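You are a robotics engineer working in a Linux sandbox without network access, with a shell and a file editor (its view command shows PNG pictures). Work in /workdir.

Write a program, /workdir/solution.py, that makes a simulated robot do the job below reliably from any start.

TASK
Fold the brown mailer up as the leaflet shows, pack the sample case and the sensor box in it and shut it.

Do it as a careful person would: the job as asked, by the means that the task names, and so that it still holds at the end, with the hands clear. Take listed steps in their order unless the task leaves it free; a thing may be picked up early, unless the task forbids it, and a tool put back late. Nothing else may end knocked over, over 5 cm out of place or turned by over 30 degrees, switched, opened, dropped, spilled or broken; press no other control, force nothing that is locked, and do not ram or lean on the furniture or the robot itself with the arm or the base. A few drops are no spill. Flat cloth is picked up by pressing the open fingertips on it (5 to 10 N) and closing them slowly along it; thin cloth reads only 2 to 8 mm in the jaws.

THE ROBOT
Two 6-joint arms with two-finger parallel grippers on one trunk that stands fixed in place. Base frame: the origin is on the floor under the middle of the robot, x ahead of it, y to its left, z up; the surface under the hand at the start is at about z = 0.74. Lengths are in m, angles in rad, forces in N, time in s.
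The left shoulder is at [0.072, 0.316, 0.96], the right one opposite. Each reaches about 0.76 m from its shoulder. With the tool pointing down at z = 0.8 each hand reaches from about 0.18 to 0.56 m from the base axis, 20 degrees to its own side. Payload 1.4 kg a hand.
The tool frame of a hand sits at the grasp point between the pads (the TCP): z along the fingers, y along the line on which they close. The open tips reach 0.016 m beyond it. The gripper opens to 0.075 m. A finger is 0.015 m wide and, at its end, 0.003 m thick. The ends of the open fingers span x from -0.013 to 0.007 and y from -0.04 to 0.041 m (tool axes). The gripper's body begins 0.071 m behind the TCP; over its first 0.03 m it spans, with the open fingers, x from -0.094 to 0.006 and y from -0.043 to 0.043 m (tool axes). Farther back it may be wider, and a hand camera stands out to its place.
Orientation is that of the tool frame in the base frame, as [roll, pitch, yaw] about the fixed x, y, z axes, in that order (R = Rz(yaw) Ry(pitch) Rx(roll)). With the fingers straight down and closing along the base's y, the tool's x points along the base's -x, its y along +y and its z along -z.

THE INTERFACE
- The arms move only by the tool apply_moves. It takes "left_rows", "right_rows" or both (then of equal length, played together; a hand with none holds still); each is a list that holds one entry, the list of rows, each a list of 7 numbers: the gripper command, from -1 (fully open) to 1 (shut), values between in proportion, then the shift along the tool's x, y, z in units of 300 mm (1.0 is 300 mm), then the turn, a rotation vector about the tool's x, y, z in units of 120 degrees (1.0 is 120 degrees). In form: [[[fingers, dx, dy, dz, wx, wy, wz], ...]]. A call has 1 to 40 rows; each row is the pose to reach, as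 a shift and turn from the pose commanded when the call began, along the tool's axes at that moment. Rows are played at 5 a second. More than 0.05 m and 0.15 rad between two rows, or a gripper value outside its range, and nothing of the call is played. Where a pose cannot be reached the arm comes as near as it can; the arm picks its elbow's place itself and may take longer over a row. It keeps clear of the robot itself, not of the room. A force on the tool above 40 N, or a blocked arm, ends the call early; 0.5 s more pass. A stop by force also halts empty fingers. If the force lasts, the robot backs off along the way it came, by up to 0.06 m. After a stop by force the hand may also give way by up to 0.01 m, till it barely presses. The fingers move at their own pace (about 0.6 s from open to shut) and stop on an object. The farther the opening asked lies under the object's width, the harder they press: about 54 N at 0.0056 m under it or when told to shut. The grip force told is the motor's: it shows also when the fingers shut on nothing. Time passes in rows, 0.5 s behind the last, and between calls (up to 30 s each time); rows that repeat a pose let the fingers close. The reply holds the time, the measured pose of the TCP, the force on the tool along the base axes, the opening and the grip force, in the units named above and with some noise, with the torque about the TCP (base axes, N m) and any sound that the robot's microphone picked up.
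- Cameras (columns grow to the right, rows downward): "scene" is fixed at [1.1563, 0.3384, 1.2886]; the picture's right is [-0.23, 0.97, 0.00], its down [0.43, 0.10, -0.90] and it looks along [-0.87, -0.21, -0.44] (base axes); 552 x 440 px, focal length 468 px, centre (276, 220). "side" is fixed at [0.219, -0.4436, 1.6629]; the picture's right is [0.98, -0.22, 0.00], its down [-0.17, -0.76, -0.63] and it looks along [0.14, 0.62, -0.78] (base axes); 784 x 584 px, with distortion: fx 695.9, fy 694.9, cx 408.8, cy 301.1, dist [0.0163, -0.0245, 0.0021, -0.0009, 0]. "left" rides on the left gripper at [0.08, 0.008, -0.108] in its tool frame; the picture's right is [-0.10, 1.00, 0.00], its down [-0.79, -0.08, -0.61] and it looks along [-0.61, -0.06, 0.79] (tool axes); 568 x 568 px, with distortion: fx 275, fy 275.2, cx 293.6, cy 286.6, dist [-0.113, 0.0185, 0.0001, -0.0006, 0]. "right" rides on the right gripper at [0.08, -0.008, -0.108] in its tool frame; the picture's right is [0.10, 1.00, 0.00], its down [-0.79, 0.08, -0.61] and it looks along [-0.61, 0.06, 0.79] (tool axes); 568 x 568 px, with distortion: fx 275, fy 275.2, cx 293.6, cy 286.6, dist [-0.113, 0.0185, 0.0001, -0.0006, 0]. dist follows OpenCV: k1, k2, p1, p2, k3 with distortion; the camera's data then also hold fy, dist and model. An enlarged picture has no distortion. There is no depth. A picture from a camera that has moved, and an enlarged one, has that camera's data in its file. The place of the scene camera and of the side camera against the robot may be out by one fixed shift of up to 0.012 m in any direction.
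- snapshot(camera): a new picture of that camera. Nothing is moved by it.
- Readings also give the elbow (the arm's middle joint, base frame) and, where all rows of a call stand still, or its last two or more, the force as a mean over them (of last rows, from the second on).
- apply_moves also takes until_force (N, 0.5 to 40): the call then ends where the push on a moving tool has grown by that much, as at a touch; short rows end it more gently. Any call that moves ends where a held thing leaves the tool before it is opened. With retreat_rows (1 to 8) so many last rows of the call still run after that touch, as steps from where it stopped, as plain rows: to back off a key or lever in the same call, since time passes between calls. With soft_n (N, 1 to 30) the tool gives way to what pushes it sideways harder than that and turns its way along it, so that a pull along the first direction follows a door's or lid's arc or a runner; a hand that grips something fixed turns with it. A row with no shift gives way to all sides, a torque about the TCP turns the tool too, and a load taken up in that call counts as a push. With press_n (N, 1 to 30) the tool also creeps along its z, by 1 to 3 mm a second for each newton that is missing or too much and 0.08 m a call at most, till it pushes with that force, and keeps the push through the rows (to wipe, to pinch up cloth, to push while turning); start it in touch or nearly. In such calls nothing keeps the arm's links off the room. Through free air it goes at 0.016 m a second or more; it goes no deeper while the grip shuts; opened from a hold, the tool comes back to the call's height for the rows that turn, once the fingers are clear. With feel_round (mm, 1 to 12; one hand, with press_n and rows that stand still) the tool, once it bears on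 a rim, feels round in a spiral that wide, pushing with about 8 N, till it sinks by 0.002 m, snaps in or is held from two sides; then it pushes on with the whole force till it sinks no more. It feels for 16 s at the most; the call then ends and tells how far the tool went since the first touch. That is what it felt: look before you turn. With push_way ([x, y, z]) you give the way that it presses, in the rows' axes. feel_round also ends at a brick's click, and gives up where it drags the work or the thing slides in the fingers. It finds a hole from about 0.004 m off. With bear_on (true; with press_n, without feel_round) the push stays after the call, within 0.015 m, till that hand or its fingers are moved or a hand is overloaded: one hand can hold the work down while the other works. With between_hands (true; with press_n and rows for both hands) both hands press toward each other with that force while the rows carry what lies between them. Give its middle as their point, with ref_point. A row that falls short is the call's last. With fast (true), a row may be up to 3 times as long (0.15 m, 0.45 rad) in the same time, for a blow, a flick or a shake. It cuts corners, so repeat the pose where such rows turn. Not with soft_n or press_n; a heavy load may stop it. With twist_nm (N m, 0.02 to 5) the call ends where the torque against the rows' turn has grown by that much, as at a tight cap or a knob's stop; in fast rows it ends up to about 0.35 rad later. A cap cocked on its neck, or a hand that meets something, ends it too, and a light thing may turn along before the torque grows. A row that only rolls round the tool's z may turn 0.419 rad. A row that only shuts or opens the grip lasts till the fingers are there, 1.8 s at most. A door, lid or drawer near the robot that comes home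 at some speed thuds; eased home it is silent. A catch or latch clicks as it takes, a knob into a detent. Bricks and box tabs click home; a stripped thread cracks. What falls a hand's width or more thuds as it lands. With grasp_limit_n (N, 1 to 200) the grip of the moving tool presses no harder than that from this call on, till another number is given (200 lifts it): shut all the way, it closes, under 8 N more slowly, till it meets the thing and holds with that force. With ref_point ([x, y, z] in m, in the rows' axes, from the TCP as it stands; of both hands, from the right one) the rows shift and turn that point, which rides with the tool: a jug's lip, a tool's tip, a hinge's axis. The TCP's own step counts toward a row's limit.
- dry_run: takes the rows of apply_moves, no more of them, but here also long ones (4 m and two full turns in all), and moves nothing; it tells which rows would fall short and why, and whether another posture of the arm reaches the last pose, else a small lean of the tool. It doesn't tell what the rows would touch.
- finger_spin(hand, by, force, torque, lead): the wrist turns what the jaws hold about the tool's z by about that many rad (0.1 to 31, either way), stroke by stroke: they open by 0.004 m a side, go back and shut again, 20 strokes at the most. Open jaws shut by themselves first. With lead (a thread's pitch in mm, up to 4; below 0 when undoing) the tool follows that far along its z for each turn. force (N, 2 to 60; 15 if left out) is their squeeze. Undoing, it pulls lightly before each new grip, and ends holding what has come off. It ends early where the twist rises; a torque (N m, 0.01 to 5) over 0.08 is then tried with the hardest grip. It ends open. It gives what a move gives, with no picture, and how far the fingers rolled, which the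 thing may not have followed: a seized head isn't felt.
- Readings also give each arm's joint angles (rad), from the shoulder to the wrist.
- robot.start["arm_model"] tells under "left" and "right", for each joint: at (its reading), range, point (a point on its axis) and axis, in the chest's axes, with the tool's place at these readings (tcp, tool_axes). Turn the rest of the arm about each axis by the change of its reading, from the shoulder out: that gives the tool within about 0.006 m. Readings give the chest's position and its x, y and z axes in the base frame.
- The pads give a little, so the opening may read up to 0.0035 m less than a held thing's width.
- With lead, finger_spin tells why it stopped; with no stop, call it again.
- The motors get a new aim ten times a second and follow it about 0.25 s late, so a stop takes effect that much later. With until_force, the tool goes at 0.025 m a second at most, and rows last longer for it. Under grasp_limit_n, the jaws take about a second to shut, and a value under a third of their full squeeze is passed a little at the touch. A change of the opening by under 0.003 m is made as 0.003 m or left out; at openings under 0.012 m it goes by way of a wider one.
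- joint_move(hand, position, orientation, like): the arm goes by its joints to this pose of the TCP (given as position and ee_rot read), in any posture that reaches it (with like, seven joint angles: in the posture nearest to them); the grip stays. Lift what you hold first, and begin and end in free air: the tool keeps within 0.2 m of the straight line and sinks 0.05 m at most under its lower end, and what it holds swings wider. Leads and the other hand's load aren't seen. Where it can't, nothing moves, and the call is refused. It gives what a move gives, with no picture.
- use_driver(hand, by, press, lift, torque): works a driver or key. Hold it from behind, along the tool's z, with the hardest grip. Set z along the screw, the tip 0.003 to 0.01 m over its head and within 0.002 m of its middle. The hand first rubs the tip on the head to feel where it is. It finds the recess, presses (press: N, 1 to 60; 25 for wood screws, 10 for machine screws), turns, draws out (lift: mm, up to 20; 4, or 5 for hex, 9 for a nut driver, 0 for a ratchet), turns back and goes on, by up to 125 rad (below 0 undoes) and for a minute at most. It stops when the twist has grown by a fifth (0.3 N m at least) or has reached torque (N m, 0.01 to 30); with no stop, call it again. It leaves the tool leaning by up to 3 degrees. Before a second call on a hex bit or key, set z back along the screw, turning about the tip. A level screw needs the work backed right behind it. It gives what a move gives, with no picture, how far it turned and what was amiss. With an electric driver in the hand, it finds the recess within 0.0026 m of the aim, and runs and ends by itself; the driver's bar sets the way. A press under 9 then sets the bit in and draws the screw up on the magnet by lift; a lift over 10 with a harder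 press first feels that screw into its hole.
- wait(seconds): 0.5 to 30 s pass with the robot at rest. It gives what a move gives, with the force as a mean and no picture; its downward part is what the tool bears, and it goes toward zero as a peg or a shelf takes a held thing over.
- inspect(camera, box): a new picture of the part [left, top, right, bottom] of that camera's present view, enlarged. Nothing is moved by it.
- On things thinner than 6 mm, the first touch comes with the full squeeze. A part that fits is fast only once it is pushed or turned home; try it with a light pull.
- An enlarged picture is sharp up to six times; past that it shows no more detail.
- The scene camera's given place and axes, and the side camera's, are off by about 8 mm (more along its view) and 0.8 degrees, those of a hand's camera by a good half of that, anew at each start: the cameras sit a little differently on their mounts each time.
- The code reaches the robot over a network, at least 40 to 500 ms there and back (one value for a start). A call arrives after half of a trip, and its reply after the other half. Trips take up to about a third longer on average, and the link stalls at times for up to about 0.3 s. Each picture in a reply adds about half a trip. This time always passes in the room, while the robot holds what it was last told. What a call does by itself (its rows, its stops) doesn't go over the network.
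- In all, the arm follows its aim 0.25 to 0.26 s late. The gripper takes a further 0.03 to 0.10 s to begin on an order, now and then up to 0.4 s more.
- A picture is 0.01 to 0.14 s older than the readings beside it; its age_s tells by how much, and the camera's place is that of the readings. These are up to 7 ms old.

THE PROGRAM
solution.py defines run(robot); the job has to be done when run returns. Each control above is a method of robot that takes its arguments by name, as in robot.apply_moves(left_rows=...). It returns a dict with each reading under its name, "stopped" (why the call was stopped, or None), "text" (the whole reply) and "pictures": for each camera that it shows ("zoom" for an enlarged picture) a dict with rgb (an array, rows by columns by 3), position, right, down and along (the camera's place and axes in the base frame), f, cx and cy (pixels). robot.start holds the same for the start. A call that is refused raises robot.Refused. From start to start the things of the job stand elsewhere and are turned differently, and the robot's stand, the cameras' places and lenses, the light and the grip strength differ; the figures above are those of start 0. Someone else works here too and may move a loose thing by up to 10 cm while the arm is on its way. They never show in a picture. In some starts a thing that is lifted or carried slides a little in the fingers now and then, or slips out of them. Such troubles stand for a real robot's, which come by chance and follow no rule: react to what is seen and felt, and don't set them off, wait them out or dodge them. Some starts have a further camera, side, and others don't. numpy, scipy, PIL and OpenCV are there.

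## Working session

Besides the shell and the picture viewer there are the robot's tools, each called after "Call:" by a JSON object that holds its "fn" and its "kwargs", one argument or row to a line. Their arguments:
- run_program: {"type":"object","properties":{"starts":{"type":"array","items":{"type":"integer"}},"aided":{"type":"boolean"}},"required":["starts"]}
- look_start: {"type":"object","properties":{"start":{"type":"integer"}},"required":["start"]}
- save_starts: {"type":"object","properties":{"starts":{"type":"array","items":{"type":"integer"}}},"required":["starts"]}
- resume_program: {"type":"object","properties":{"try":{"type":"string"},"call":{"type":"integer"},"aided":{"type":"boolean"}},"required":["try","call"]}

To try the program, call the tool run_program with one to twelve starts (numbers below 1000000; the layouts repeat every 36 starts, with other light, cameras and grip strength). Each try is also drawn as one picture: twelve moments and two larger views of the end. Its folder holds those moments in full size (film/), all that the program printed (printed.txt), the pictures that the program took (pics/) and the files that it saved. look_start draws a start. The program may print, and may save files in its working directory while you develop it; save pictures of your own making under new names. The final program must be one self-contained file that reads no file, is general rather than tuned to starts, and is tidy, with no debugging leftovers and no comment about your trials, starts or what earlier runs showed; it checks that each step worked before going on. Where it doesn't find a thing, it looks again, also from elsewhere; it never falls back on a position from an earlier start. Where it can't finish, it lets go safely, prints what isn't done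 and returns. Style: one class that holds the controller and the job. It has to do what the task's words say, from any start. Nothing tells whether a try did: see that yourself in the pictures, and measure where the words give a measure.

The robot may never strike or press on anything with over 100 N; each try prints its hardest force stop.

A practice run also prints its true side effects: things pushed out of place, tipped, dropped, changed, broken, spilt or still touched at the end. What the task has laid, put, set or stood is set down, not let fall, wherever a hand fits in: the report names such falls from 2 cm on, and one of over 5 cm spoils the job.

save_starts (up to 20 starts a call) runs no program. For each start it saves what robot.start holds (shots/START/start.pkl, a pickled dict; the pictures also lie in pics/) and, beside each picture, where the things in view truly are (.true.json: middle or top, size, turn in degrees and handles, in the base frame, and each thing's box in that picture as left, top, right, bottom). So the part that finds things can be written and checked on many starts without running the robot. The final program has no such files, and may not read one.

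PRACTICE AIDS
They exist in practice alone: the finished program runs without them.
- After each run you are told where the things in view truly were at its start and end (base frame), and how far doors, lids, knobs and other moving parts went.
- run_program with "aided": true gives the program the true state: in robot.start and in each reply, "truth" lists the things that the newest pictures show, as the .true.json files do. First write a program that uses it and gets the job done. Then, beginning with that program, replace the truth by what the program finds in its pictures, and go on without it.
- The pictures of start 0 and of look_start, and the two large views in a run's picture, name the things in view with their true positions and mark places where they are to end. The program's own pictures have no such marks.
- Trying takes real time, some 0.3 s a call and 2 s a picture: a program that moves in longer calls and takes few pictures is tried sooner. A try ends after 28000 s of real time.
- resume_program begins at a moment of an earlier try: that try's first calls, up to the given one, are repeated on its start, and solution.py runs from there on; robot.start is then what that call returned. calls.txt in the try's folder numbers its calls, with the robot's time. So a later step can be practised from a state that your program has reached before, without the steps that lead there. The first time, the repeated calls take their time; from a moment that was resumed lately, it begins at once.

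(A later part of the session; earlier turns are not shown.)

```bash
cd /workdir && cat src/a_base.py src/c_ctl.py
```

```text
"""Fold the brown mailer, pack the sample case and the sensor box in it, and shut it.

Lengths are in mm and z counts from the table top. Hinge angles, yaws and leans are in degrees.
The mailer's frame lies in the middle of its floor, x to the right and y toward the lid.
A side s is +1 for the right hand or the mailer's right half, and -1 for the left.
"""
import contextlib
import itertools
import operator
import re

import cv2
import numpy as np

RIGHT, LEFT = 1, -1
SIDES = (RIGHT, LEFT)
NAME = {RIGHT: 'right', LEFT: 'left'}
TABLE = 740.0
X, Y, Z = np.eye(3)
by_score = operator.itemgetter(0)


# ---------------------------------------------------------------- poses

def unit(v):
    v = np.asarray(v, float)
    return v / np.linalg.norm(v, axis=-1, keepdims=True)


def spin(vector):
    """Rotation matrix of a rotation vector (rad)."""
    return cv2.Rodrigues(np.asarray(vector, float))[0]


def about(axis, degrees):
    return spin(np.radians(degrees) * np.asarray(axis, float))


def spin_of(R):
    """Rotation vector (rad) of a rotation matrix."""
    v = np.array([R[2, 1] - R[1, 2], R[0, 2] - R[2, 0], R[1, 0] - R[0, 1]]) / 2
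    return v if np.trace(R) > 2.999999 else cv2.Rodrigues(np.ascontiguousarray(R))[0].ravel()


def pose(R=np.eye(3), p=(0, 0, 0)):
    T = np.eye(4)
    T[:3, :3], T[:3, 3] = R, p
    return T


def planar(x, y, yaw, z=0):
    return pose(about(Z, yaw), (x, y, z))


def flat(T):
    """The x, y and yaw of a pose."""
    return np.r_[T[:2, 3], np.degrees(np.arctan2(T[1, 0], T[0, 0]))]


def carried(T, points):
    return np.asarray(points, float) @ T[:3, :3].T + T[:3, 3]


def between(A, B):
    """Shift and rotation vector from pose A to pose B, in A's axes."""
    return np.r_[A[:3, :3].T @ (B[:3, 3] - A[:3, 3]), spin_of(A[:3, :3].T @ B[:3, :3])]


def stepped(T, step):
    return T @ pose(spin(step[3:]), step[:3])


def frame(z, x):
    """Tool axes with the fingers along z and the camera's side as near to x as can be."""
    z = unit(z)
    x = unit(np.asarray(x, float) - z * (z @ np.asarray(x)))
    return np.column_stack([x, np.cross(z, x), z])


def lean(camera, to_x=0, to_y=0):
    """Tool axes for fingers that point down, with the wrist leaning toward +x and +y."""
    return frame(-np.r_[np.tan(np.radians([to_x, to_y])), 1], camera)


def polar(degrees):
    return np.array([np.cos(np.radians(degrees)), np.sin(np.radians(degrees))])


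def grid(*ranges):
    return np.array(list(itertools.product(*ranges)), float)


def wrapped(degrees, period=360):
    return (degrees + period / 2) % period - period / 2


# ---------------------------------------------------------------- the arms

JOINT_LOW = np.array([-2.583, -1.536, 0.035, -1.536, 0.035, -2.059])
JOINT_HIGH = np.array([3.019, 2.059, 3.054, 1.536, 3.107, 2.059])
JOINT_ZERO = np.array([0, 0, np.pi / 2, 0, np.pi / 2, 0])
JOINT_POINTS = np.array([[0, 0, 0], [20, 0, 0], [20, 0, 264], [265, 0, 324], [339, 0, 324], [339, 0, 324]])
SHOULDER = {s: np.array([60, -300 * s, 960 - TABLE]) for s in SIDES}
STIFFNESS = np.array([80, 80, 80, 10, 10, 10.0])
FRICTION = np.radians([0.28, 1.25, 0.85, 0.7, 0.75, 0.68])
OPEN = 75.0
TIP = np.array([0, 0, 16.0])

# What the motors do not read, as mean and spread: joint offsets, sag per N m, backlash, shift and
# turn of the shoulder, link lengths, shift and turn of the camera on its mount.
FLAW_MEAN = np.r_[0, 0.015, 0, 0.02, 0, 0, 0, 0.0003, 0.0002, 0.01, 0.006, 0,
                  np.radians([0.19, 0.08, 0.05, 0.08, 0.15, 0.12]), 5, 0, -4, 0, -0.016, 0, -2, -1, -3, 0, np.zeros(6)]
FLAW_SPREAD = np.r_[0.012, 0.015, 0.015, 0.045, 0.04, 0.05, 1e-5, 6e-4, 6e-4, 0.002, 0.002, 1e-5,
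                    [7e-4] * 6, 20, 15, 10, [0.005] * 3, [2.5] * 4, 3.2, 3.2, 6, [0.006] * 3]


def forward(s, q):
    """Tool pose, and the point and axis of each joint, at joint angles q."""
    T, points, axes = pose(p=SHOULDER[s]), [], []
    for point, axis, angle in zip(JOINT_POINTS, (s * Z, Y, Y, Y, -s * Z, s * X), q - JOINT_ZERO):
        points.append(carried(T, point))
        axes.append(T[:3, :3] @ axis)
        R = spin(axis * angle)
        T = T @ pose(R, point - R @ point)
    return T @ pose(np.column_stack([-Z, Y, X]), [505.3, 0, 280]), np.array(points), np.array(axes)


def inverse(s, T):
    """Joint angles for a tool pose, limits unheeded; beyond its reach the arm comes out nearly straight."""
    wrist = carried(T, [-44, 0, -166.3]) - SHOULDER[s]
    azimuth = np.arctan2(wrist[1], wrist[0])
    R = spin(-azimuth * Z) @ T[:3, :3]
    swing, pitch = np.arcsin(np.clip(R[1, 2], -1, 1)), np.arctan2(-R[2, 2], R[0, 2])
    out, up = np.hypot(*wrist[:2]) - 20 - 74 * np.cos(pitch), wrist[2] + 74 * np.sin(pitch)
    span = min(np.hypot(out, up), 512)
    out, up = span * unit([out, up])
    upper = np.arctan2(out, up) - np.arccos(np.clip((264 ** 2 + span ** 2 - 245 ** 2 - 60 ** 2) / (528 * span), -1, 1))
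    fore = np.arctan2(264 * np.cos(upper) - up, out - 264 * np.sin(upper)) + np.arctan2(60, 245)
    x = (spin(pitch * Y) @ spin(swing * Z)).T @ R[:, 0]
    return np.array([s * azimuth, upper, fore - upper + np.pi / 2, pitch - fore, np.pi / 2 - s * swing,
                     s * np.arctan2(x[1], -x[2])])


def leeway(q):
    """Distance (rad) of the joint angles from their limits, and of the elbow from straight."""
    return min((q - JOINT_LOW).min(), (JOINT_HIGH - q).min(), (q[2] - 0.5) / 2)


def limited(q, margin=0.01):
    return np.clip(q, JOINT_LOW + margin, JOINT_HIGH - margin)


def torques(points, axes, at, force):
    return np.cross(axes, at - points) @ force / 1000


def actual(s, flaws, q, heading, push):
    """Where the tool truly is when the motors read q, last went along `heading` and push with a force."""
    T, points, axes = forward(s, q)
    masses = np.array([1.47, 0.98, 0.46, 0.35, 0.6])
    centres = np.array([points[1:3].mean(0), points[2:4].mean(0), points[4], points[4], carried(T, [-44, 0, -100])])
    levers = np.cross(axes[:, None], centres - points[:, None])[..., 2] * np.triu(np.ones((6, 6)))[:, 1:]
    load = -9.81e-3 * levers @ masses - torques(points, axes, T[:3, 3], push)
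    T, points, axes = forward(s, q + flaws[:6] + flaws[6:12] * load - flaws[12:18] * heading)
    T[:3, 3] += flaws[24:28] @ np.vstack([unit(np.diff(points[1:5], axis=0)), axes[1]]) - SHOULDER[s]
    return pose(spin(flaws[21:24]), SHOULDER[s] + flaws[18:21]) @ T


HAND_BALLS = np.array([*np.linspace([-44, 0, -100, 29], [-44, 0, -180, 30], 5), [-86, 0, -98, 16],
                       *[[x, y, -76, 15] for x in (-84, -58, -32, -7) for y in (-30, -10, 10, 30)],
                       *np.linspace([0, 0, -124, 6], [64, 0, -124, 6], 5), [84, 0, -122, 18]])
FINGER_BALLS = np.array([[0, 1.5, 13, 3.5], [-4, 2, 4, 5], [-1, 4, -10, 7], [-18, 4, -10, 7], [-3, 7, -28, 9],
                         [-20, 7, -28, 9], [-37, 7, -28, 9], [-6, 12, -53, 13], [-30, 12, -53, 13],
                         [-55, 12, -53, 13], [-84, 12, -60, 13]])
BEAM_BALLS = grid((50, 115), range(-360, 361, 40), [835 - TABLE], [50])
LINK_BALLS, WRIST_BALLS = 15, 20


def balls(s, q, gap):
    """The arm as balls (x, y, z, radius), from the shoulder to the fingers."""
    T, (_, shoulder, elbow, wrist, swivel, _), (_, pin, *_) = forward(s, q)
    ahead, neck = spin(pin * np.arctan2(60, 245)) @ unit(wrist - elbow), unit(swivel - wrist)
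    over, out = np.cross(ahead, pin), np.cross(neck, pin)
    arm = [*np.linspace(np.r_[shoulder, 40], np.r_[elbow, 35], 7), np.r_[elbow + 18 * pin, 40],
           np.r_[elbow - 18 * pin, 40], np.r_[elbow + 55 * over + 40 * ahead, 42],
           *np.linspace(np.r_[elbow + 60 * over + 80 * ahead, 30], np.r_[wrist - 40 * ahead, 30], 5),
           np.r_[wrist + 8 * pin, 37], np.r_[wrist - 8 * pin, 37], np.r_[wrist + 20 * neck + 50 * out, 30],
           np.r_[swivel + 55 * out, 34], np.r_[swivel + 80 * out, 34]]
    finger = FINGER_BALLS + [0, gap / 2, 0, 0]
    hand = np.vstack([HAND_BALLS, finger, finger * [1, -1, 1, 1]])
    return np.vstack([arm, np.c_[carried(T, hand[:, :3]), hand[:, 3]]])


def apart(A, B):
    return np.linalg.norm(A[:, None, :3] - B[:, :3], axis=2) - A[:, 3:] - B[:, 3]


def from_body(s, arm):
    """Room between an arm's wrist and hand and the robot's beam and its own upper arm."""
    outer = arm[LINK_BALLS:]
    d = np.c_[outer[:, 0] - 160, abs(outer[:, 1]) - 450, abs(outer[:, 2] + TABLE - 835) - 42]
    beam = np.linalg.norm(np.maximum(d, 0), axis=1) + np.minimum(d.max(1), 0) - outer[:, 3]
    own = np.vstack([arm[:5], np.r_[SHOULDER[s] - 70 * Z, 50], np.r_[SHOULDER[s] - 30 * Z, 50]])
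    return min(beam.min(), apart(own, arm[WRIST_BALLS:]).min())


def from_table(T):
    """Room between the table and the body and camera of a hand at a tool pose."""
    return (carried(T, HAND_BALLS[:, :3])[:, 2] - HAND_BALLS[:, 3]).min()


def from_arm(A, B):
    """Room between two arms; the links must keep farther off than the hands."""
    room = apart(A, B)
    room[:LINK_BALLS] -= 30
    room[LINK_BALLS:, :LINK_BALLS] -= 30
    return room.min()


# ---------------------------------------------------------------- the mailer and its contents

def blank():
    """The panels as (parent, point on the hinge, direction away from it, outline), lying flat."""
    def whole(half):
        return half + [(-x, y) for x, y in half[::-1] if x]

    panels = {
        'floor': (None, (0, 0), (0, 1), whole([(108.3, -66.5), (108.3, 66.5)])),
        'front': ('floor', (0, -66.5), (0, -1), whole([(105, -66.5), (105, -130), (10, -130), (7.2, -122.5),
                                                       (0, -119.5)])),
        'back': ('floor', (0, 66.5), (0, 1), whole([(105, 66.5), (105, 131.4)])),
        'lid': ('back', (0, 131.4), (0, 1), whole([(97, 131.4), (97, 261.3)])),
        'flap': ('lid', (0, 261.3), (0, 1), whole([(92.3, 261.3), (92.3, 299), (90.5, 308), (84, 316), (72, 319.5)]))}
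    ear = [(105, 69), (163, 69.5), (167, 73.5), (167, 112), (141.5, 126), (105, 127.5)]
    inner = [(180, 63.3), (242, 60.3), (242, 47), (245, 46), (245, 24), (242, 23)]
    for s in SIDES:
        for name, parent, hinge, outline in (
                ('front ear', 'front', 105, [(x, -y) for x, y in ear]), ('back ear', 'back', 105, ear),
                ('outer', 'floor', 108.3, [(108.3, 67.3), (173.2, 67.3), (173.2, -67.3), (108.3, -67.3)]),
                ('ridge', ('outer', s), 173.2, [(173.2, 63.3), (180, 63.3), (180, -63.3), (173.2, -63.3)]),
                ('inner', ('ridge', s), 180, inner + [(x, -y) for x, y in inner[::-1]]),
                ('wing', 'lid', 97, [(97, 133), (117, 139.5), (135, 160), (152.5, 188), (152.5, 234.5), (97, 253.5)])):
            panels[name, s] = (parent, (s * hinge, 0), (s, 0), [(s * x, y) for x, y in outline])
    return panels


CARD = 3.0
PANELS = blank()
HINGES = list(PANELS)[1:]
ITEMS = {'sample case': (120, 56, 15.0), 'sensor box': (100, 45, 20.0)}
BODIES = [*PANELS, *ITEMS]
# The scene is one vector: the mailer's x, y and yaw, its hinge angles, each item's x, y, yaw and z,
# and how far the mailer has tipped onto its lid.
SLOT = {'mailer': slice(0, 3), **{h: 3 + i for i, h in enumerate(HINGES)},
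        **{item: slice(3 + len(HINGES) + 4 * i, 7 + len(HINGES) + 4 * i) for i, item in enumerate(ITEMS)},
        'tilt': -1}
SCENE_SIZE = 4 + len(HINGES) + 4 * len(ITEMS)


def folded(name, angles):
    """Pose of a panel in the mailer's frame at the given hinge angles (flat where none is given)."""
    parent = PANELS[name][0]
    return np.eye(4) if parent is None else folded(parent, angles) @ hinged(name, angles.get(name, 0))


def lineage(body):
    """A body and the panels that it hangs on."""
    return [body, *lineage(PANELS[body][0])] if body in HINGES else [body]


def side_wall(s, outer, fold):
    """Hinge angles of a side wall whose ridge and inner half are folded alike."""
    return {('outer', s): outer, ('ridge', s): fold, ('inner', s): fold}


def hinged(name, angle):
    _, (x, y), (u, v), _ = PANELS[name]
    R, pivot = about((v, -u, 0), angle), np.array([x, y, CARD / 2])
    return pose(R, pivot - R @ pivot)


def placed(scene):
    """Poses of all bodies in the base frame."""
    poses = {'floor': planar(*scene[:3]) @ hinged('back', -scene[SLOT['tilt']])}
    for name in HINGES:
        poses[name] = poses[PANELS[name][0]] @ hinged(name, scene[SLOT[name]])
    return np.array([*poses.values(), *[planar(*scene[SLOT[item]]) for item in ITEMS]])


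def solids():
    """Each body as a convex set of planes, and points along its edges (body, point, way, shift to the other face)."""
    planes, edges = np.tile([0, 0, 1, -1e3], (len(BODIES), 14, 1)), []

    def trace(body, corners, z, across):
        for a, b in zip(corners[:-1], corners[1:]):
            n = int(round(np.linalg.norm(b - a) / 5))
            edges.extend([body, *(a + (b - a) * (k + 0.5) / n), z, *unit(b - a), 0, across] for k in range(n))

    for body, name in enumerate(BODIES):
        if name in ITEMS:
            outline, height = np.array([[1, 1], [-1, 1], [-1, -1], [1, -1]]) * ITEMS[name][:2] / 2, ITEMS[name][2]
        else:
            outline, height = np.array(PANELS[name][3], float), CARD
        hull = cv2.convexHull(outline.astype('f4'))[:, 0].astype(float)
        normals = unit((np.roll(hull, -1, 0) - hull) @ [[0, -1], [1, 0]])
        planes[body, :len(hull) + 2] = [[0, 0, -1, 0], [0, 0, 1, -height],
                                        *np.c_[normals, 0 * hull[:, 0], -(normals * hull).sum(1)]]
        for z in (0, height):
            trace(body, np.vstack([outline, outline[:1]]), z, height - 2 * z)
        if name in HINGES:
            _, point, away, _ = PANELS[name]
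            trace(body, outline[abs((outline - point) @ away) < 0.1] + np.multiply(away, CARD / 2), CARD, -CARD)
    return planes, np.array(edges)


PLANES, EDGES = solids()
OUTLINE = EDGES[(EDGES[:, 0] < len(PANELS)) & (EDGES[:, 3] == 0), 1:4][::4]
PIVOT = np.array([0, 60, 0])
RIM = np.array([(s * x, y, s * u, v) for s in SIDES for x, y, u, v in (
    (40, -130, 0, -1), (85, -130, 0, -1), (220, -61, 0, -1), (245, -35, 1, 0), (245, 35, 1, 0), (220, 61, 0, 1),
    (152.5, 210, 1, 0), (92.3, 285, 1, 0), (55, 319.5, 0, 1))])
WINGS = [('wing', s) for s in SIDES]
TOP = ['lid', 'flap', *WINGS]
EARS = [(name, s) for s in SIDES for name in ('back ear', 'front ear')]
TRAY = {'front': 89.3, 'back': 89.3, **dict.fromkeys(EARS, 89.6),
        **{(name, s): angle for s in SIDES for name, angle in (('outer', 89.6), ('ridge', 94), ('inner', 86))}}
FOLDS = [*[[{name: angle} for angle in range(0, 91, 18)] for name in ('front', 'back')],
         *[[side_wall(s, *angles) for angles in ((0, 0), (23, 0), (48, 9), (48, 27), (48, 54), (90, 90))] for s in SIDES],
         *[[{name: angle} for angle in range(0, 91, 18)] for name in TOP + EARS]]
# Panels that are creased while the blank lies flat: a point on the hinge, how far out the edge is,
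# the radius, tilt and end of the finger's sweep, the push on the edge, and the angle that the panel springs back to.
< truncated lines 332-547 >
...   self.heading[s] = np.clip(self.heading[s] + (q - self.motors[s]) / 0.004, -1, 1)
                self.motors[s] = q
                nominal, points, axes = forward(s, q)
                q = q + self.heading[s] * FRICTION + torques(points, axes, nominal[:3, 3], self.push[s]) / STIFFNESS
                rows[s].append((forward(s, limited(q, 0.008))[0], gap))
        self.play(rows, options)

    def slack(self, s):
        """Whether a hand that was sent far beyond what it presses on has stopped pressing."""
        return (np.linalg.norm(self.push[s]) > 17 and np.linalg.norm(self.reply[NAME[s] + '_force']) < 10
                and np.linalg.norm(between(self.sent[s], self.read_pose(s))[:3]) > 60)

    def play(self, rows, options):
        """Send poses as rows, split as the robot asks.

        A call ends where the fingers come off something, which makes both hands go slack; they then go on.
        """
        rows = {s: list(way) for s, way in rows.items()}
        while rows[min(rows)]:
            here, batch, done = dict(self.sent), {s: [] for s in rows}, []
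            for k in range(len(rows[min(rows)])):
                legs = {s: between(here[s], way[k][0]) for s, way in rows.items()}
                n = int(max(max(np.linalg.norm(d[:3]) / 48, np.linalg.norm(d[3:]) / 0.145) for d in legs.values())) + 1
                if len(done) + n > 40:
                    break
                done += [k] * (n - 1) + [k + 1]
                for s, way in rows.items():
                    for j in range(1, n + 1):
                        d = between(self.sent[s], stepped(here[s], legs[s] * j / n))
                        batch[s].append(np.r_[1 - 2 * way[k][1] / OPEN, d[:3] / 300, d[3:] / np.radians(120)].tolist())
                    here[s] = way[k][0]
            self.reply = self.robot.apply_moves(**{NAME[s] + '_rows': [batch[s]] for s in rows}, **options)
            text, stopped = self.reply['text'], self.reply['stopped']
            self.heard += ''.join(re.findall('heard:.*', text))
            self.caution = min(self.caution + 4 * ('would meet the robot' in text), 16)
            row = re.search(r'stopped in row (\d+)', text)
            played = max(1, done[min(int(row[1]), len(done)) - 1]) if stopped and row else done[-1]
            for s, way in rows.items():
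                self.sent[s], self.gap[s] = here[s], way[played - 1][1]
                del way[:min(played, len(way) - 1) if stopped else played]
                if f'{NAME[s]} hand out of reach' in text:
                    self.adrift.add(s)
            options = {}
            if not stopped and any(map(self.slack, SIDES)):
                stopped, self.adrift = 'it gave way', set(SIDES)
            if stopped:
                wanted, self.sent = self.sent, {s: self.read_pose(s) for s in SIDES}
                if 'left the tool' not in text:
                    self.motors, self.push = {s: self.read_joints(s) for s in SIDES}, dict.fromkeys(SIDES, NO_PUSH)
                    raise RuntimeError('a hand met something: ' + str(stopped))
                rows = {s: rows.get(s) or [(wanted[s], self.gap[s])] * len(rows[-s]) for s in SIDES}

    def go(self, s, *way, push=None, **options):
        self.move({s: way}, {s: push}, **options)

    def at(self, point, R, gap, tip=TIP):
        """The waypoint that has the tool's point `tip` at a point of the mailer's frame, with the tool's axes R."""
        return self.box @ pose(R, np.asarray(point, float) - R @ tip), gap

    def pinching(self, panel, angles, point, way, camera, gap=0, back=0):
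        """The waypoint with the fingertips either side of a point of a panel, the fingers along `way` in its plane."""
        T = folded(panel, angles)
        R = T[:3, :3] @ frame((*way, 0), (*camera, 0))
        return self.at(carried(T, (*point, CARD / 2)) - back * R[:, 2], R, gap)

    def shifted(self, waypoint, shift, back=0):
        """A waypoint shifted in the mailer's axes, and drawn back along the fingers."""
        return pose(p=self.box[:3, :3] @ shift) @ waypoint[0] @ pose(p=-back * Z), waypoint[1]

    def by(self, s, shift=(0, 0, 0), gap=None, back=0):
        return self.shifted((self.aim(s), self.gap[s] if gap is None else gap), shift, back)

    def settle(self, s, axes=(1, 1, 1), most=8):
        """Make up for what friction has left of the way to the present waypoint."""
        for _ in range(3):
            lag, waypoint = self.lag(s) * axes, self.by(s)
            if np.linalg.norm(lag) > 1.3:
                self.trim[s] = np.clip(self.trim[s] - self.box[:3, :3] @ lag, -most, most)
                self.go(s, waypoint, hold=2)

    def press(self, s, push, hold=3):
        self.go(s, self.by(s), push=push, hold=hold)

    def grip(self, s, gap, hold=3, push=None, **options):
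        self.go(s, self.by(s, gap=gap), push=push, hold=hold, **options)

    def route(self, s, goal, gap):
        """Waypoints along the roomiest short way to a pose, and the room that it lacks."""
        start, rest, wide = self.aim(s), self.rest(s)[0], max(gap, self.gap[s])
        wanted = min(18, self.headroom(s, start, wide) - 2, self.headroom(s, goal, wide) - 2)

        def raised(T, height):
            T = pose(p=height * Z) @ T
            return T if leeway(limited(inverse(s, T))) > 0 else rest

        tried = []
        for vias in ([], [raised(start, 50)], [raised(goal, 50)], [raised(start, 60), raised(goal, 60)],
                     [raised(start, 130), raised(goal, 130)], [rest], [raised(start, 70), rest, raised(goal, 70)]):
            stops = [limited(inverse(s, T), 0.03) for T in (start, *vias, goal)]
            path = [(forward(s, q)[0], gap) for a, b in zip(stops[:-1], stops[1:])
                    for q in np.linspace(a, b, int(abs((b - a) * [15, 15, 15, 11, 11, 9]).max()) + 2)[1:]]
            tried.append((path, max(0, wanted - min(self.headroom(s, T, wide) for T, _ in path))))
            if not tried[-1][1]:
                break
        return min(tried, key=lambda entry: entry[1])

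    def travel(self, s, waypoint, *then, step=45, **options):
        """Go through free air to a waypoint, and straight on through any further ones."""
        self.trim[s] = np.zeros(3)
        self.go(s, *self.route(s, *waypoint)[0][:-1], waypoint, *then, push=NO_PUSH, step=step, turn=8, **options)
        if s in self.adrift or np.linalg.norm(self.lag(s)) > 18:
            self.aim_anew(s)

    def aim_anew(self, s):
        """After a pose that it could not reach, tell the robot outright where the hand belongs."""
        R, p = self.sent[s][:3, :3], self.sent[s][:3, 3]
        angles = np.arctan2(R[2, 1], R[2, 2]), -np.arcsin(R[2, 0]), np.arctan2(R[1, 0], R[0, 0])
        try:
            self.reply = self.robot.joint_move(hand=NAME[s], position=((p + TABLE * Z) / 1000).tolist(),
                                               orientation=list(map(float, angles)))
            self.adrift.discard(s)
        except self.robot.Refused:
            self.sent[s] = self.read_pose(s)

    def approach(self, goals):
        """Take both hands through free air to their waypoints, one after the other."""
        def room(s):
            return self.room(s, *goals[s])

        first = max(SIDES, key=room)
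        if room(first) < 20:
            self.retire(-first)
        for s in (first, -first):
            self.travel(s, goals[s])

    def viewpoint(self, s, eye, target, roll=0, gap=OPEN):
        """The waypoint at which the hand's camera is at `eye` and has `target` in the free part of its picture."""
        sight = np.subtract(target, eye)
        R = frame(sight, about(Z, roll) @ ((SHOULDER[s] - eye) * [1, 1, 0])) @ about(Y, 12)
        return pose(R, eye - R @ self.mount[s][:3, 3]), gap

    def rest(self, s, gap=OPEN):
        return self.viewpoint(s, np.array([290, -330 * s, 330]), (390, -190 * s, 0), gap=gap)

    def retire(self, s):
        self.travel(s, self.rest(s, self.gap[s]))

    # ------------------------------------------------------------ looking

    def shoot(self, s):
        """A picture from a hand's camera, with the arms masked out."""
        picture = dict(self.robot.snapshot(camera=NAME[s])['pictures'][NAME[s]], hand=s, stance=self.stance(s))
        if s not in self.grey:
            light = picture['rgb'][::3, ::3].reshape(-1, 3) + 40.0
            self.grey[s] = np.median(np.log(light[:, :2] / light[:, 1:]), 0).astype('f4')
        arms = [balls(t, inverse(t, self.tool(t)), self.read_gap(t)) for t in SIDES]
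        develop(picture, self.camera(picture), np.vstack([*arms, BEAM_BALLS]), self.grey[s])
        colours(picture, self.camera(picture))
        return picture

    def views(self, pictures):
        return [(picture, self.camera(picture)) for picture in pictures]

    def sensitivity(self, s, measure):
        """How a measure, given as a function of one arm's flaws, changes with the whole state."""
        flaws, slope = self.state[FLAWS[s]], np.zeros((len(measure(self.state[FLAWS[s]])), len(self.state)))
        slope[:, FLAWS[s]] = np.transpose([(measure(flaws + d) - measure(flaws - d)) / (2 * d.sum())
                                           for d in np.diag(FLAW_SPREAD / 10)])
        return slope

    def learn(self, s, measure, seen, noise):
        """Take up a measure of one arm's flaws, unless it is too far from what was expected."""
        slope, surprise = self.sensitivity(s, measure), seen - measure(self.state[FLAWS[s]])
        spread = slope @ self.cov @ slope.T + np.diag(np.square(noise))
        if surprise @ np.linalg.solve(spread, surprise) > 25:
            return False
        gain = self.cov @ np.linalg.solve(spread, slope).T
        self.state += gain @ surprise
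        self.cov -= gain @ spread @ gain.T
        return True

    def uncertainty(self, picture):
        """How a picture's camera and the scene depend on the state, and their covariance."""
        camera = self.camera(picture)
        slope = np.vstack([self.sensitivity(picture['hand'], lambda flaws: between(camera, self.camera(picture, flaws))),
                           np.eye(len(self.state))[SCENE]])
        wobble = np.r_[[0.8] * 3, [0.004] * 3, np.zeros(SCENE_SIZE)] * (1 + np.linalg.norm(picture['stance'][2]) / 8)
        return slope, slope @ self.cov @ slope.T + np.diag(wobble ** 2)

    def guessed(self, angles):
        scene = self.scene.copy()
        scene[[SLOT[name] for name in angles]] = list(angles.values())
        return scene

    def refold(self, pictures, places):
        """Try the mailer at some places, then each loose fold at all its angles, and keep what fits the pictures best."""
        def fitted(guess, place=None):
            scene = self.guessed(guess)
            scene[:3] = scene[:3] if place is None else place
            scores, changes, *_ = zip(*[fit(picture, camera, scene, doubt) for picture, camera, doubt in views])
            index = [0, 1, 2, *[SLOT[name] for name in guess]]
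            scene[index] += np.mean(changes, 0)[6:][index]
            return sum(scores), scene

        tilts = [{'tilt': angle, 'back': angle} for angle in (15, 25, 35) if 10 < self.value('back') < 55]
        self.expect({name: self.value(name) for name in HINGES if name not in self.locked}, 6)
        self.believe('mailer', self.value('mailer'), SHOVED / 2)
        self.believe('tilt', 0, 2 if tilts else 0.01)
        views = [(picture, self.camera(picture), self.uncertainty(picture)[1]) for picture in pictures]
        self.state[SCENE] = max(itertools.starmap(fitted, itertools.product([{}, *tilts], places)), key=by_score)[1]
        for guesses in 2 * [guesses for guesses in FOLDS if not self.locked & set(guesses[0])]:
            kept, scene = fitted({name: self.value(name) for name in guesses[0]})
            self.state[SCENE] = max((kept + 3, scene), *map(fitted, guesses), key=by_score)[1]
        if self.value('tilt') < 8:
            self.believe('tilt', 0, 0.01)

    def look(self, s, *guesses, picture=None):
        """Fit the scene to a new picture, starting from each guess at some angles, and take up what it tells.

        Gives for each body the share of its edges found, or None where too little of it was in view.
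        """
        def fitted(guess, moved):
            scene, wider = self.guessed(guess), doubt.copy()
            wider[6:9, 6:9] += moved * np.diag(np.square(SHOVED))
            score, *result = fit(picture, camera, scene, wider)
            return score - moved * (4 + 0.1 * abs(score)), guess, moved, scene, wider, *result

        picture = picture or self.shoot(s)
        loose = [name for name in HINGES if (20 if name[0] == 'ridge' else 10) < self.value(name) < 82]
        for name in loose:
            self.doubt(name, 4)
        camera, (slope, doubt) = self.camera(picture), self.uncertainty(picture)
        best = max(itertools.starmap(fitted, itertools.product(guesses or [{}], (False, True))), key=by_score)
        for name in loose:
            part = np.array([name in lineage(body) for body in BODIES])
            if best[-2][part].sum() > 8 and best[-2][part] @ best[-1][part] < 0.45 * best[-2][part].sum():
                score, guess, moved, scene, *_ = best
                others = [fitted({**guess, name: scene[SLOT[name]] + turn}, moved) for turn in (-28, -14, 14, 28)]
                best = max([best, *[other for other in others if other[0] > score + 4
                                    and other[-2][part] @ other[-1][part] > 0.6 * max(other[-2][part].sum(), 8)]], key=by_score)
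        _, _, moved, scene, doubt, change, left, shown, quality = best
        found = shown @ quality / max(shown.sum(), 1)
        if found > 0.44:
            self.doubt('mailer', moved * SHOVED)
            gain = self.cov @ np.linalg.solve(doubt, slope).T
            self.state[SCENE] = scene
            self.state += gain @ change
            self.cov -= gain @ (doubt - left) @ gain.T
            self.cov = (self.cov + self.cov.T) / 2
        seen = {name: share if amount > 6 and found > 0.44 else None for name, amount, share in zip(BODIES, shown, quality)}
        seen['mailer'] = shown[:len(PANELS)] @ quality[:len(PANELS)] / max(shown[:len(PANELS)].sum(), 25)
        return seen

    def find_fingertips(self, s, pictures):
        """Learn how the camera sits on the hand, if each open fingertip shows at the same spot in two pictures."""
        def expected(flaws):
            return pixels(pictures[0], stepped(self.mount[s], flaws[28:]), tips).ravel()

        tips, found = np.array([[6, finger * (self.read_gap(s) / 2 + 1.2), 15.7] for finger in SIDES]), []
        for uv in expected(self.state[FLAWS[s]]).reshape(2, 2):
            sights = [seen for picture in pictures if (seen := apex(picture, uv)) is not None]
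            found += [(a + b) / 2 for a, b in itertools.combinations(sights, 2) if np.linalg.norm(a - b) < 1.2][:1]
        return len(found) == 2 and self.learn(s, expected, np.ravel(found), [0.5] * 4)
```

```bash
cd /workdir && tail -20 src/a_base.py && sed -n 1,200p src/c_ctl.py
```

```text
# Panels that are creased while the blank lies flat: a point on the hinge, how far out the edge is,
# the radius, tilt and end of the finger's sweep, the push on the edge, and the angle that the panel springs back to.
CREASES = {(name, s): (np.array([s * x, y, 0]), *stroke) for s in SIDES for name, x, y, stroke in (
    ('back ear', 105, 92, (62, 48, 25, 135, 6.5, 66)), ('front ear', 105, -92, (62, 48, 25, 135, 6.5, 66)),
    ('outer', 108, 0, (134, 108, 40, 124, 8, 51)))}


def footprint(item, T):
    """The x and y of the corners of an item at a pose, and of the middles of its long sides."""
    return carried(T, grid((-1, 0, 1), (-1, 1), [0]) * ITEMS[item] / 2)[:, :2]


def from_things(arm, poses):
    """Room between the balls of an arm and each body."""
    local = np.einsum('bij,bni->bnj', poses[:, :3, :3], arm[:, :3] - poses[:, None, :3, 3])
    d = local @ PLANES[..., :3].transpose(0, 2, 1) + PLANES[:, None, :, 3]
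    faces, rim = d[..., :2].max(2), d[..., 2:].max(2)
    return (np.hypot(np.maximum(faces, 0), np.maximum(rim, 0)) - arm[:, 3]).min(1)


# ---------------------------------------------------------------- the robot at work

FLAWS = {RIGHT: slice(0, 34), LEFT: slice(34, 68)}
SCENE = slice(68, 68 + SCENE_SIZE)
TOWARD_ROBOT = -Y
NO_PUSH = np.zeros(3)
MOST_TORQUE, MOST_GIVE = 11.0, 138.0
NUDGED, SHOVED = np.array([4, 4, 1.5]), np.array([20, 20, 5])


class Packer:
    """Drives the two arms, tracks the mailer through the hand cameras and does the job."""

    def __init__(self, robot):
        self.robot, self.reply = robot, robot.start
        self.state = np.r_[FLAW_MEAN, FLAW_MEAN, np.zeros(SCENE_SIZE)]
        self.cov = np.diag(np.r_[FLAW_SPREAD, FLAW_SPREAD, np.full(SCENE_SIZE, 0.01)] ** 2)
        self.sent = {s: self.read_pose(s) for s in SIDES}
        self.mount = {s: np.linalg.inv(self.sent[s]) @ mounted(self.reply['pictures'][NAME[s]]) for s in SIDES}
        self.motors = {s: self.read_joints(s) for s in SIDES}
        self.gap = {s: self.read_gap(s) for s in SIDES}
        self.heading = {s: np.zeros(6) for s in SIDES}
        self.push = {s: NO_PUSH for s in SIDES}
        self.trim = {s: np.zeros(3) for s in SIDES}
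        self.adrift, self.locked, self.grey, self.heard, self.lid_down = set(), set(), {}, '', False
        self.load, self.caution = None, 4
        for item in ITEMS:
            self.forget(item)
        for s in SIDES:
            # Whatever its flaws, an arm reads true to a few mm in the middle of its range.
            q = inverse(s, pose(lean(-X), (420, -275 * s, 150)))
            self.learn(s, lambda flaws: actual(s, flaws, q, np.zeros(6), NO_PUSH)[:3, 3], (419, -274 * s, 150), (2, 2, 1.5))

    # ------------------------------------------------------------ readings and what is believed

    def read_pose(self, s):
        roll, pitch, yaw = self.reply[NAME[s] + '_ee_rot']
        return pose(spin(yaw * Z) @ spin(pitch * Y) @ spin(roll * X),
                    1000 * np.array(self.reply[NAME[s] + '_position']) - TABLE * Z)

    def read_joints(self, s):
        return np.delete(self.reply[NAME[s] + '_joint angles'], 2)

    def read_gap(self, s):
        return np.clip(1000 * self.reply[NAME[s] + '_finger_gap'], 0, OPEN)

    def stance(self, s):
        """An arm's joint readings, the way that they last went, and the hand's push."""
        q = self.read_joints(s)
        return q, np.tanh((inverse(s, self.sent[s]) - q) / 0.004), self.push[s]

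    def tool(self, s):
        """Where the tool is."""
        return actual(s, self.state[FLAWS[s]], *self.stance(s))

    def aim(self, s):
        """Where the tool is meant to be."""
        return pose(p=-self.trim[s]) @ actual(s, self.state[FLAWS[s]], self.motors[s], self.heading[s], self.push[s])

    def joints(self, s):
        """The joint angles that the arm is truly meant to have."""
        return inverse(s, self.aim(s))

    def fingertip(self, s):
        """Where the point between the fingertips is, in the mailer's frame."""
        return carried(np.linalg.inv(self.box) @ self.tool(s), TIP)

    def lag(self, s):
        """How far the fingertips are from where they are meant to be, in the mailer's axes."""
        return self.fingertip(s) - carried(np.linalg.inv(self.box) @ self.aim(s), TIP)

    def camera(self, picture, flaws=None):
        """Where the camera was when it took a picture."""
        s = picture['hand']
        flaws = self.state[FLAWS[s]] if flaws is None else flaws
        return actual(s, flaws, *picture['stance']) @ stepped(self.mount[s], flaws[28:])

    @property
    def scene(self):
        return self.state[SCENE]

    @property
    def box(self):
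        return planar(*self.scene[:3])

    def value(self, name):
        return self.scene[SLOT[name]].copy()

    def believe(self, name, value, spread):
        """Start afresh on a hinge angle or a thing's place."""
        index = np.atleast_1d(np.arange(len(self.state))[SCENE][SLOT[name]])
        self.cov[index] = self.cov[:, index] = 0
        self.state[index], self.cov[index, index] = value, np.square(spread)

    def doubt(self, name, spread):
        index = np.arange(len(self.state))[SCENE][SLOT[name]]
        self.cov[index, index] += np.square(spread)

    def expect(self, angles, spread=7):
        for name, angle in angles.items():
            self.believe(name, angle, spread)

    def forget(self, item):
        self.believe(item, (-2000, 0, 0, -2000), 0.01)

    # ------------------------------------------------------------ moving

    def readings(self, s, T, heading=np.zeros(6), push=NO_PUSH):
        """The joint readings at which the tool truly has pose T."""
        asked = T
        for _ in range(2):
            q = inverse(s, asked)
            asked = forward(s, q)[0] @ np.linalg.inv(actual(s, self.state[FLAWS[s]], q, heading, push)) @ T
        return inverse(s, asked)

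    def bearable(self, s, T, push):
        """As much of a push as the motors may give at a tool pose, and the pose that they must aim at for it."""
        q = inverse(s, T)
        _, points, axes = forward(s, q)
        torque = torques(points, axes, T[:3, 3], push)
        give = np.linalg.norm(np.cross(axes, T[:3, 3] - points).T @ (torque / STIFFNESS))
        share = 1 / max(1, abs(torque).max() / MOST_TORQUE, give / MOST_GIVE)
        return share * push, forward(s, q + share * torque / STIFFNESS)[0]

    def spare(self, ways):
        """Least room that the hands have at their waypoints: to the joints' limits, the robot and each other.

        It is reckoned both for the arms as they truly stand and as the robot, which guards itself, reads them.
        """
        least = np.inf
        for posture, caution in ((inverse, 0), (self.readings, self.caution)):
            arms = {s: [] for s in SIDES}
            for s, way in ways.items():
                for T, gap in way:
                    q = posture(s, T)
                    arms[s].append(balls(s, q, gap))
                    least = min(least, 300 * leeway(q), from_body(s, arms[s][-1]) - caution)
                    if least < 0:
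                        return least
            least = min([least, *itertools.starmap(from_arm, itertools.product(*arms.values()))])
        return least

    def room(self, s, T, gap):
        """Least room between an arm at a tool pose and the rest of the robot, as it stands and as it reads."""
        rooms = []
        for q, other in ((inverse(s, T), self.joints(-s)), (self.readings(s, T), self.motors[-s])):
            arm = balls(s, q, gap)
            rooms += from_body(s, arm), from_arm(arm, balls(-s, other, self.gap[-s]))
        return min(rooms)

    def reachable(self, s, T, gap, slack=12):
        return self.spare({s: [(T, gap)]}) > slack and self.room(s, T, gap) > 14

    def choose(self, variants, ways, enough=24):
        """The first variant whose waypoints have room enough, else the roomiest, else None."""
        best, most = None, 6
        for variant in variants:
            spare = self.spare(ways(variant))
            if spare > most:
                best, most = variant, spare
            if most > enough:
                break
        self.note('choose',most) if most<15 and best is not None and self.tell else 0
        return best

    def headroom(self, s, T, gap):
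        """Least room between an arm at a tool pose and anything known."""
        arm = balls(s, inverse(s, T), gap)
        return min(self.room(s, T, gap), (arm[:, 2] - arm[:, 3]).min(), from_things(arm, placed(self.scene)).min())

    def move(self, ways, push=None, step=20, turn=5, hold=1, late=False, **options):
        """Lead the hands through their waypoints (tool pose, gap), `step` mm and `turn` degrees a row at most.

        The joints are soft, so each row is sent ahead of its pose by the joints' friction and by
        what makes the hand push with the force (N, in the mailer's axes) given for it. The push builds
        up at once, or else late on the way.
        """
        count, here = max(map(len, ways.values())), {s: self.aim(s) for s in ways}
        paths = {s: [] for s in ways}
        for k in range(count):
            goals = {s: way[min(k, len(way) - 1)] for s, way in ways.items()}
            legs = {s: between(here[s], goals[s][0]) for s in ways}
            n = int(max(max(np.linalg.norm(d[:3]) / step, np.degrees(np.linalg.norm(d[3:])) / turn)
                        for d in legs.values())) + 1
            for s, (T, gap) in goals.items():
                paths[s] += [(stepped(here[s], legs[s] * j / n), gap) for j in range(1, n + 1)]
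                here[s] = T
        rows = {s: [] for s in ways}
        for s, path in paths.items():
            before = self.push[s]
            after = self.box[:3, :3] @ push[s] if push and push.get(s) is not None else before
            after, _ = self.bearable(s, path[-1][0], after)
            for k, (T, gap) in enumerate(path + path[-1:] * hold):
                share = ((k + 1) / len(path)) ** 3 if late else (k + 1) / min(3, len(path) + hold)
                self.push[s] = before + (after - before) * min(1, share)
                T = forward(s, limited(inverse(s, pose(p=self.trim[s]) @ T)))[0]
                q = limited(self.readings(s, T, self.heading[s], self.push[s]))
                self.heading[s] = np.clip(self.heading[s] + (q - self.motors[s]) / 0.004, -1, 1)
                self.motors[s] = q
                nominal, points, axes = forward(s, q)
```

```bash
cd /workdir && cat src/e_fold.py
```

```text
    # ------------------------------------------------------------ the flat blank

    def holder(self, s, busy, line=0, aside=45):
        """A waypoint for pressing the blank down near a line y = const, with room for the other hand, or None."""
        def pressing(x, y, out, ahead, roll):
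            R = lean(about(Z, s * roll) @ -X, ahead, -s * out)
            return pose(R, carried(self.box, (x, y, CARD)) + 7 * np.hypot(*R[:2, 2]) * Z - R @ TIP), 0

        def ways(waypoint):
            return {s: [(pose(p=45 * Z) @ waypoint[0], 0), waypoint, (self.bearable(s, waypoint[0], -28 * Z)[1], 0)], -s: busy}

        spots = np.vstack([grid((-80, -45, 0, 45, 80), (-98, -45, 0, 45, 98, 165)), grid((-140, 140), (-40, 0, 40))])
        usual = -aside * s * self.box[1, :2]
        spots = [(x, y, np.linalg.norm(usual - (x, y))) for x, y in spots if abs(y - line) < 95
                 and leeway(inverse(s, pressing(x, y, 20, 0, 0)[0])) > -0.25]
        variants = sorted(itertools.product(spots, (20, 30, 10, 40, 0), (0, -15, 15, -30), (0, -45, 45)),
                          key=lambda v: v[0][2] / 4 + abs(v[1] - 20) + abs(v[2]) + abs(v[3]) / 3)
        holds = (pressing(x, y, *rest) for (x, y, _), *rest in variants)
        return self.choose((hold for hold in holds if self.bearable(s, hold[0], -28 * Z)[0][2] < -18), ways, 30)

    def bear_down(self, s, waypoint, force):
        self.travel(s, (pose(p=25 * Z) @ waypoint[0], 0))
        self.go(s, waypoint, step=6, hold=0)
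        self.press(s, -force * Z)

    def ease_off(self, s, height=45):
        if self.push[s].any():
            self.press(s, NO_PUSH, hold=2)
            self.go(s, self.by(s, height * Z), hold=0)

    def prying(self, panel, flip, lean_by):
        """Waypoints of the outer of the open fingers for each phase of creasing an ear or a side wall.

        The finger lifts the card by friction on its end face, about the fold nearest to the edge. Once
        that fold has taken a set, the finger gets under the card and sweeps the whole panel over.
        """
        (hinge, edge, radius, slant, top, *_), out = CREASES[panel], panel[1] * X

        def arc(angle, radius, tilt=5, z=0, knee=0):
            (cos, sin), R = polar(angle), lean(flip * TOWARD_ROBOT, panel[1] * tilt, lean_by)
            point = hinge + knee * out + (radius - knee) * (cos * out + sin * Z) + (z + 5 * abs(R[1, 2])) * Z
            return self.at(point, R, OPEN, TIP + np.sign(R[:, 1] @ out) * OPEN / 2 * Y)

        lift = [arc(angle, edge, knee=max(0, edge - 66)) for angle in (12, 24, 37, 50)]
        sweep = [arc(angle, radius, slant, 3 + slant / 10) for angle in np.linspace(0, top, 10)]
        return {'hover': [arc(self.value(panel) / 2, edge + 16, z=30)],
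                'touch': [arc(0, edge + 12, z=12), arc(0, edge + 9, z=-1), arc(0, edge, z=-1)],
                'ease': [arc(0, edge, z=4)], 'lift': lift[:2], 'bend': lift[2:],
                'sweep': [arc(35, edge + 25), arc(15, edge + 25, slant), arc(0, edge + 15, slant, 8), *sweep],
                'leave': [*sweep[-2:4:-1], arc(50, edge + 15, slant), arc(55, edge + 30, 15, 10)]}

    def plan_crease(self, panel):
        """Hand, its phases and the other hand's hold for creasing a panel where the blank lies, or None."""
        def busy(phases):
            return [*phases['hover'], phases['touch'][-1], *phases['sweep'][:3], phases['sweep'][-1]]

        hinge = CREASES[panel][0]
        for s in sorted(SIDES, key=lambda t: np.linalg.norm(SHOULDER[t] - carried(self.box, hinge * (1.4, 1, 0)))):
            ways = (self.prying(panel, flip, lean_by) for lean_by in (0, 10, -10, 20, -20, 30, -30) for flip in SIDES)
            phases = self.choose(ways, lambda phases: {s: busy(phases)})
            held = self.push[-s].any() and abs(self.fingertip(-s)[1] - hinge[1]) < 102
            if phases and held and self.spare({s: busy(phases), -s: [self.by(-s)]}) > 20:
                return s, phases, self.by(-s)
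            hold = phases and self.holder(-s, busy(phases), hinge[1])
            if hold:
                return s, phases, hold
        return None

    def creased(self, panel):
        return self.value(panel) > 0.75 * CREASES[panel][-1]

    def pry(self, s, phases, out, force):
        """Lift a flat panel by its edge; tells whether the edge held the finger back to the end."""
        self.go(s, *phases['touch'], step=3, hold=0)
        self.press(s, -force * out - 2 * Z)
        for phase, down, step in (('ease', 0.2, 0.7), ('lift', 0.2, 8), ('bend', 0.55, 8)):
            self.rep(s,phase)
            if self.lag(s) @ out < -11:
                return False
            self.go(s, *phases[phase], push=-force * unit(out + down * Z), step=step, hold=0)
        self.rep(s,'pried')
        return self.lag(s) @ out > -11

    def crease(self, panel):
        """While one hand holds the blank down, lift an ear or a side wall by its edge and bend it over till it stays up."""
        out, (*_, least, rest) = panel[1] * X, CREASES[panel]
        for force in least + np.array([0, 1.5, 3, 0]):
            plan = self.plan_crease(panel)
            if plan is None:
                raise RuntimeError(f'the {panel[0]} is out of reach')
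            s, phases, hold = plan
            before = np.linalg.inv(self.box)
            if not (self.push[-s].any() and np.allclose(hold[0], self.aim(-s))):
                for t in SIDES:
                    self.ease_off(t)
                self.approach({s: self.shifted(*phases['hover'], 30 * Z), -s: self.shifted(hold, 25 * Z)})
                self.sight(-s)
                self.bear_down(-s, (self.box @ before @ hold[0], 0), 28)
            self.travel(s, *phases['hover'])
            self.doubt('mailer', NUDGED)
            self.sight(s)
            phases = {name: [(self.box @ before @ T, gap) for T, gap in way] for name, way in phases.items()}
            if self.value(panel) < 10 and not self.pry(s, phases, out, force):
                self.go(s, *phases['hover'], push=NO_PUSH)
                self.sight(s)
            self.go(s, *phases['sweep'][:3], push=NO_PUSH, hold=0)
            self.rep(s,'set')
            self.go(s, *phases['sweep'][3:], step=10)
            self.rep(s,'swept')
            self.go(s, *phases['leave'], step=15)
            self.expect({panel: rest}, 8)
            if panel in EARS:
                self.doubt(PANELS[panel][0], 1)
            else:
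                self.expect({panel: rest, ('inner', panel[1]): 11}, 4)
                self.believe(('ridge', panel[1]), 4, 1)
            self.sight(s, {}, {panel: rest / 2}, {panel: 5})
            if self.creased(panel):
                return
        raise RuntimeError(f'the {panel[0]} does not stay up')

    def by_ear(self, ear, lean_by, flip=1, depth=35, along=35):
        """Waypoints, by the angles of the ear and its wall, for a hand that pinches an ear from its free end."""
        wall, s = ear[0].split()[0], ear[1]
        point = s * (105 + depth), (66.5 + along) * (1 if wall == 'back' else -1)
        way = np.array([-s, -1]) * polar(lean_by)

        def pinch(angle, wall_angle=self.value(wall), gap=0, back=0):
            return self.pinching(ear, {wall: wall_angle, ear: angle}, point, way, (0, -flip), gap, back)

        return pinch

    def face(self, s, waypoint):
        """Go to a waypoint just short of the mailer, and look from there."""
        self.travel(s, waypoint)
        self.doubt('mailer', NUDGED / 2)
        return self.sight(s)

    def take(self, s, *way):
        """Bring the open fingers about a panel, and close them on it at the last waypoint."""
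        self.go(s, *way[:-1], step=10, hold=0)
        self.go(s, way[-1], hold=4)
        self.rep(s,'pinch')
        self.check_pinch(s)

    def check_pinch(self, s):
        if not 0.8 < self.read_gap(s) < 5:
            raise RuntimeError('the fingers missed the card')

    def release(self, s, waypoint, gap=56, back=45):
        self.go(s, waypoint, step=10, hold=0)
        self.go(s, (waypoint[0], gap), push=NO_PUSH, hold=3)
        self.go(s, self.by(s, back=back))

    def along(self, way, poses):
        """Waypoints that keep their place on the mailer while it goes through poses."""
        return [(pose_ @ np.linalg.inv(self.box) @ T, gap) for (T, gap), pose_ in zip(way, poses)]

    def lies_at(self, x, slack):
        """Whether the mailer lies square before the robot, x away."""
        miss = self.value('mailer') - (x, 0, -90)
        return (abs(np.r_[miss[:2], wrapped(miss[2])]) < slack * np.array([7, 12, 2.5])).all()

    def toward(self, x, count, lateness=1):
        """Poses of the mailer on its way to lying square before the robot, x away."""
        now = self.value('mailer')
        way = np.array([x - now[0], -now[1], wrapped(-90 - now[2])])
        return [planar(*now + way * (k / count) ** lateness) for k in range(1, count + 1)]

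    def haul(self, ways, poses, **options):
        """Take the mailer, which the hands pinch, through poses on the table, and the hands through waypoints on it."""
        self.move({s: self.along(way, poses) for s, way in ways.items()}, **{'step': 14, 'turn': 4, **options})
        self.state[SCENE][:3] = flat(poses[-1])
        self.doubt('mailer', NUDGED * 1.5)

    def plan_haul(self, plan):
        """The ear, hand and pinch that take the blank farthest along a plan, the ear's angle, and how far."""
        offers = []
        for ear in EARS:
            raised = self.value(ear) > 50
            if not raised and (carried(self.box, CREASES[ear][0] + 65 * ear[1] * X)[0] < self.depth - 530
                               or self.plan_crease(ear) is None):
                continue
            for lean_by, angle, flip, s in itertools.product((0, 15, -15, 30, -30), (85, 65, 105), SIDES, SIDES):
                pinch = self.by_ear(ear, lean_by, flip)
                way = [[pinch(angle), pinch(75, gap=56, back=45)], [pinch(angle), pinch(angle, gap=56, back=45)]]
                count = len([*itertools.takewhile(lambda T: self.spare(
                    {s: self.along(way[T is not plan[0]], [T, T])}) > 15, plan)])
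                offers.append((count - (not raised) * min(2, count / 3), ear, s, pinch, angle, count))
                if count == len(plan):
                    break
        offers = [offer for offer in offers if offer[-1] >= min(len(plan), 5)]
        return max(offers, key=by_score)[1:] if offers else None

    def shoves(self, goal):
        """Pushes on the blank's rim, as the fingertip's track and the blank's poses, the most helpful first."""
        offers, items = [], placed(self.scene)
        for x, y, u, v in RIM:
            point, way = np.array([x, y, 0]), -np.array([u, v, 0])
            turn = np.cross(point - PIVOT, way)[2] / 150 ** 2
            step = pose(p=PIVOT) @ planar(*way[:2], np.degrees(turn)) @ pose(p=-PIVOT)
            step = np.linalg.matrix_power(step, int(20 / (1 + (150 * turn) ** 2)))
            poses = [self.box]
            while len(poses) < 7:
                poses.append(poses[-1] @ step)
                outline = carried(poses[-1], OUTLINE)
                if outline[:, 0].max() > self.depth - 5 or min(
                        from_things(np.c_[outline, np.zeros(len(outline))], items)[len(PANELS):]) < 12:
                    break
                track = np.array([carried(self.box, point - 20 * way), *[carried(T, point - 5 * way) for T in poses]])
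                if sample(self.table, table_cell(track)).min() > 15 and len(poses) > 2:
                    offers.append((np.square(outline - carried(goal, OUTLINE)).mean(), track, poses[-1]))
        return [offer[1:] for offer in sorted(offers, key=by_score)]

    def shove(self, goal):
        """Push the blank some way toward a pose with the shut fingertips, which trail on the table."""
        for track, after in self.shoves(goal):
            def trailing(s, tilt, roll):
                R = lean(about(Z, roll) @ unit(SHOULDER[s] - track[0]), *tilt * unit(track[-1] - track[0])[:2])
                return s, [(pose(R, point + 7 * np.hypot(*R[:2, 2]) * Z - R @ TIP), 0) for point in track]

            variants = itertools.starmap(trailing, itertools.product(SIDES, (12, 24), (0, 60, -60)))
            s, way = self.choose(variants, lambda variant: dict([variant])) or (None, None)
            if way and self.headroom(s, pose(p=30 * Z) @ way[0][0], 0) > 15:
                break
        else:
            raise RuntimeError('the blank is out of reach')
        self.retire(-s)
        self.bear_down(s, way[0], 2.5)
        self.rep(s,'down')
        self.go(s, *way[1:], step=7)
        self.rep(s,'shoved')
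        self.ease_off(s)
        self.retire(s)
        place, _ = self.search('blank', [self.shoot(t) for t in SIDES], flat(after), (70, 70, 25))
        self.believe('mailer', place, (10, 10, 3))
        for t in SIDES:
            self.sight(t)

    def place_blank(self, slack=1):
        """Bring the flat blank before the robot with its lid pointing away, leading it by a raised ear."""
        goal = np.array([self.flat_x, 0, -90])
        for _ in range(16):
            if self.lies_at(self.flat_x, slack):
                return
            slack = 1
            self.tell=False
            plan = self.slide_plan(goal)
            for t in SIDES:
                self.ease_off(t)
            offer = self.plan_haul(plan)
            if offer is None:
                self.note('shove',self.value('mailer'))
                self.shove(plan[:7][-1])
                continue
            ear, s, pinch, angle, count = offer
            self.tell=True; self.note('haul',ear,s,angle,count,len(self.slide_plan(goal)))
            if not self.creased(ear):
                self.crease(ear)
            for t in SIDES:
                self.ease_off(t)
            self.retire(-s)
            self.face(s, pinch(75, gap=56, back=45))
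            self.take(s, pinch(75, gap=56), pinch(75))
            self.go(s, pinch(angle), hold=0)
            self.haul({s: [pinch(angle)] * count}, self.slide_plan(goal)[:count], hold=2)
            self.rep(s,'hauled')
            self.release(s, pinch(angle))
            self.doubt(ear, 5)
            self.sight(s)
        raise RuntimeError('the blank does not come into place')

    def crease_blank(self):
        """Place the blank, and crease its ears."""
        self.place_blank()
        for ear in EARS:
            if not self.creased(ear):
                self.place_blank(3)
                self.crease(ear)
        for s in SIDES:
            self.ease_off(s)
```

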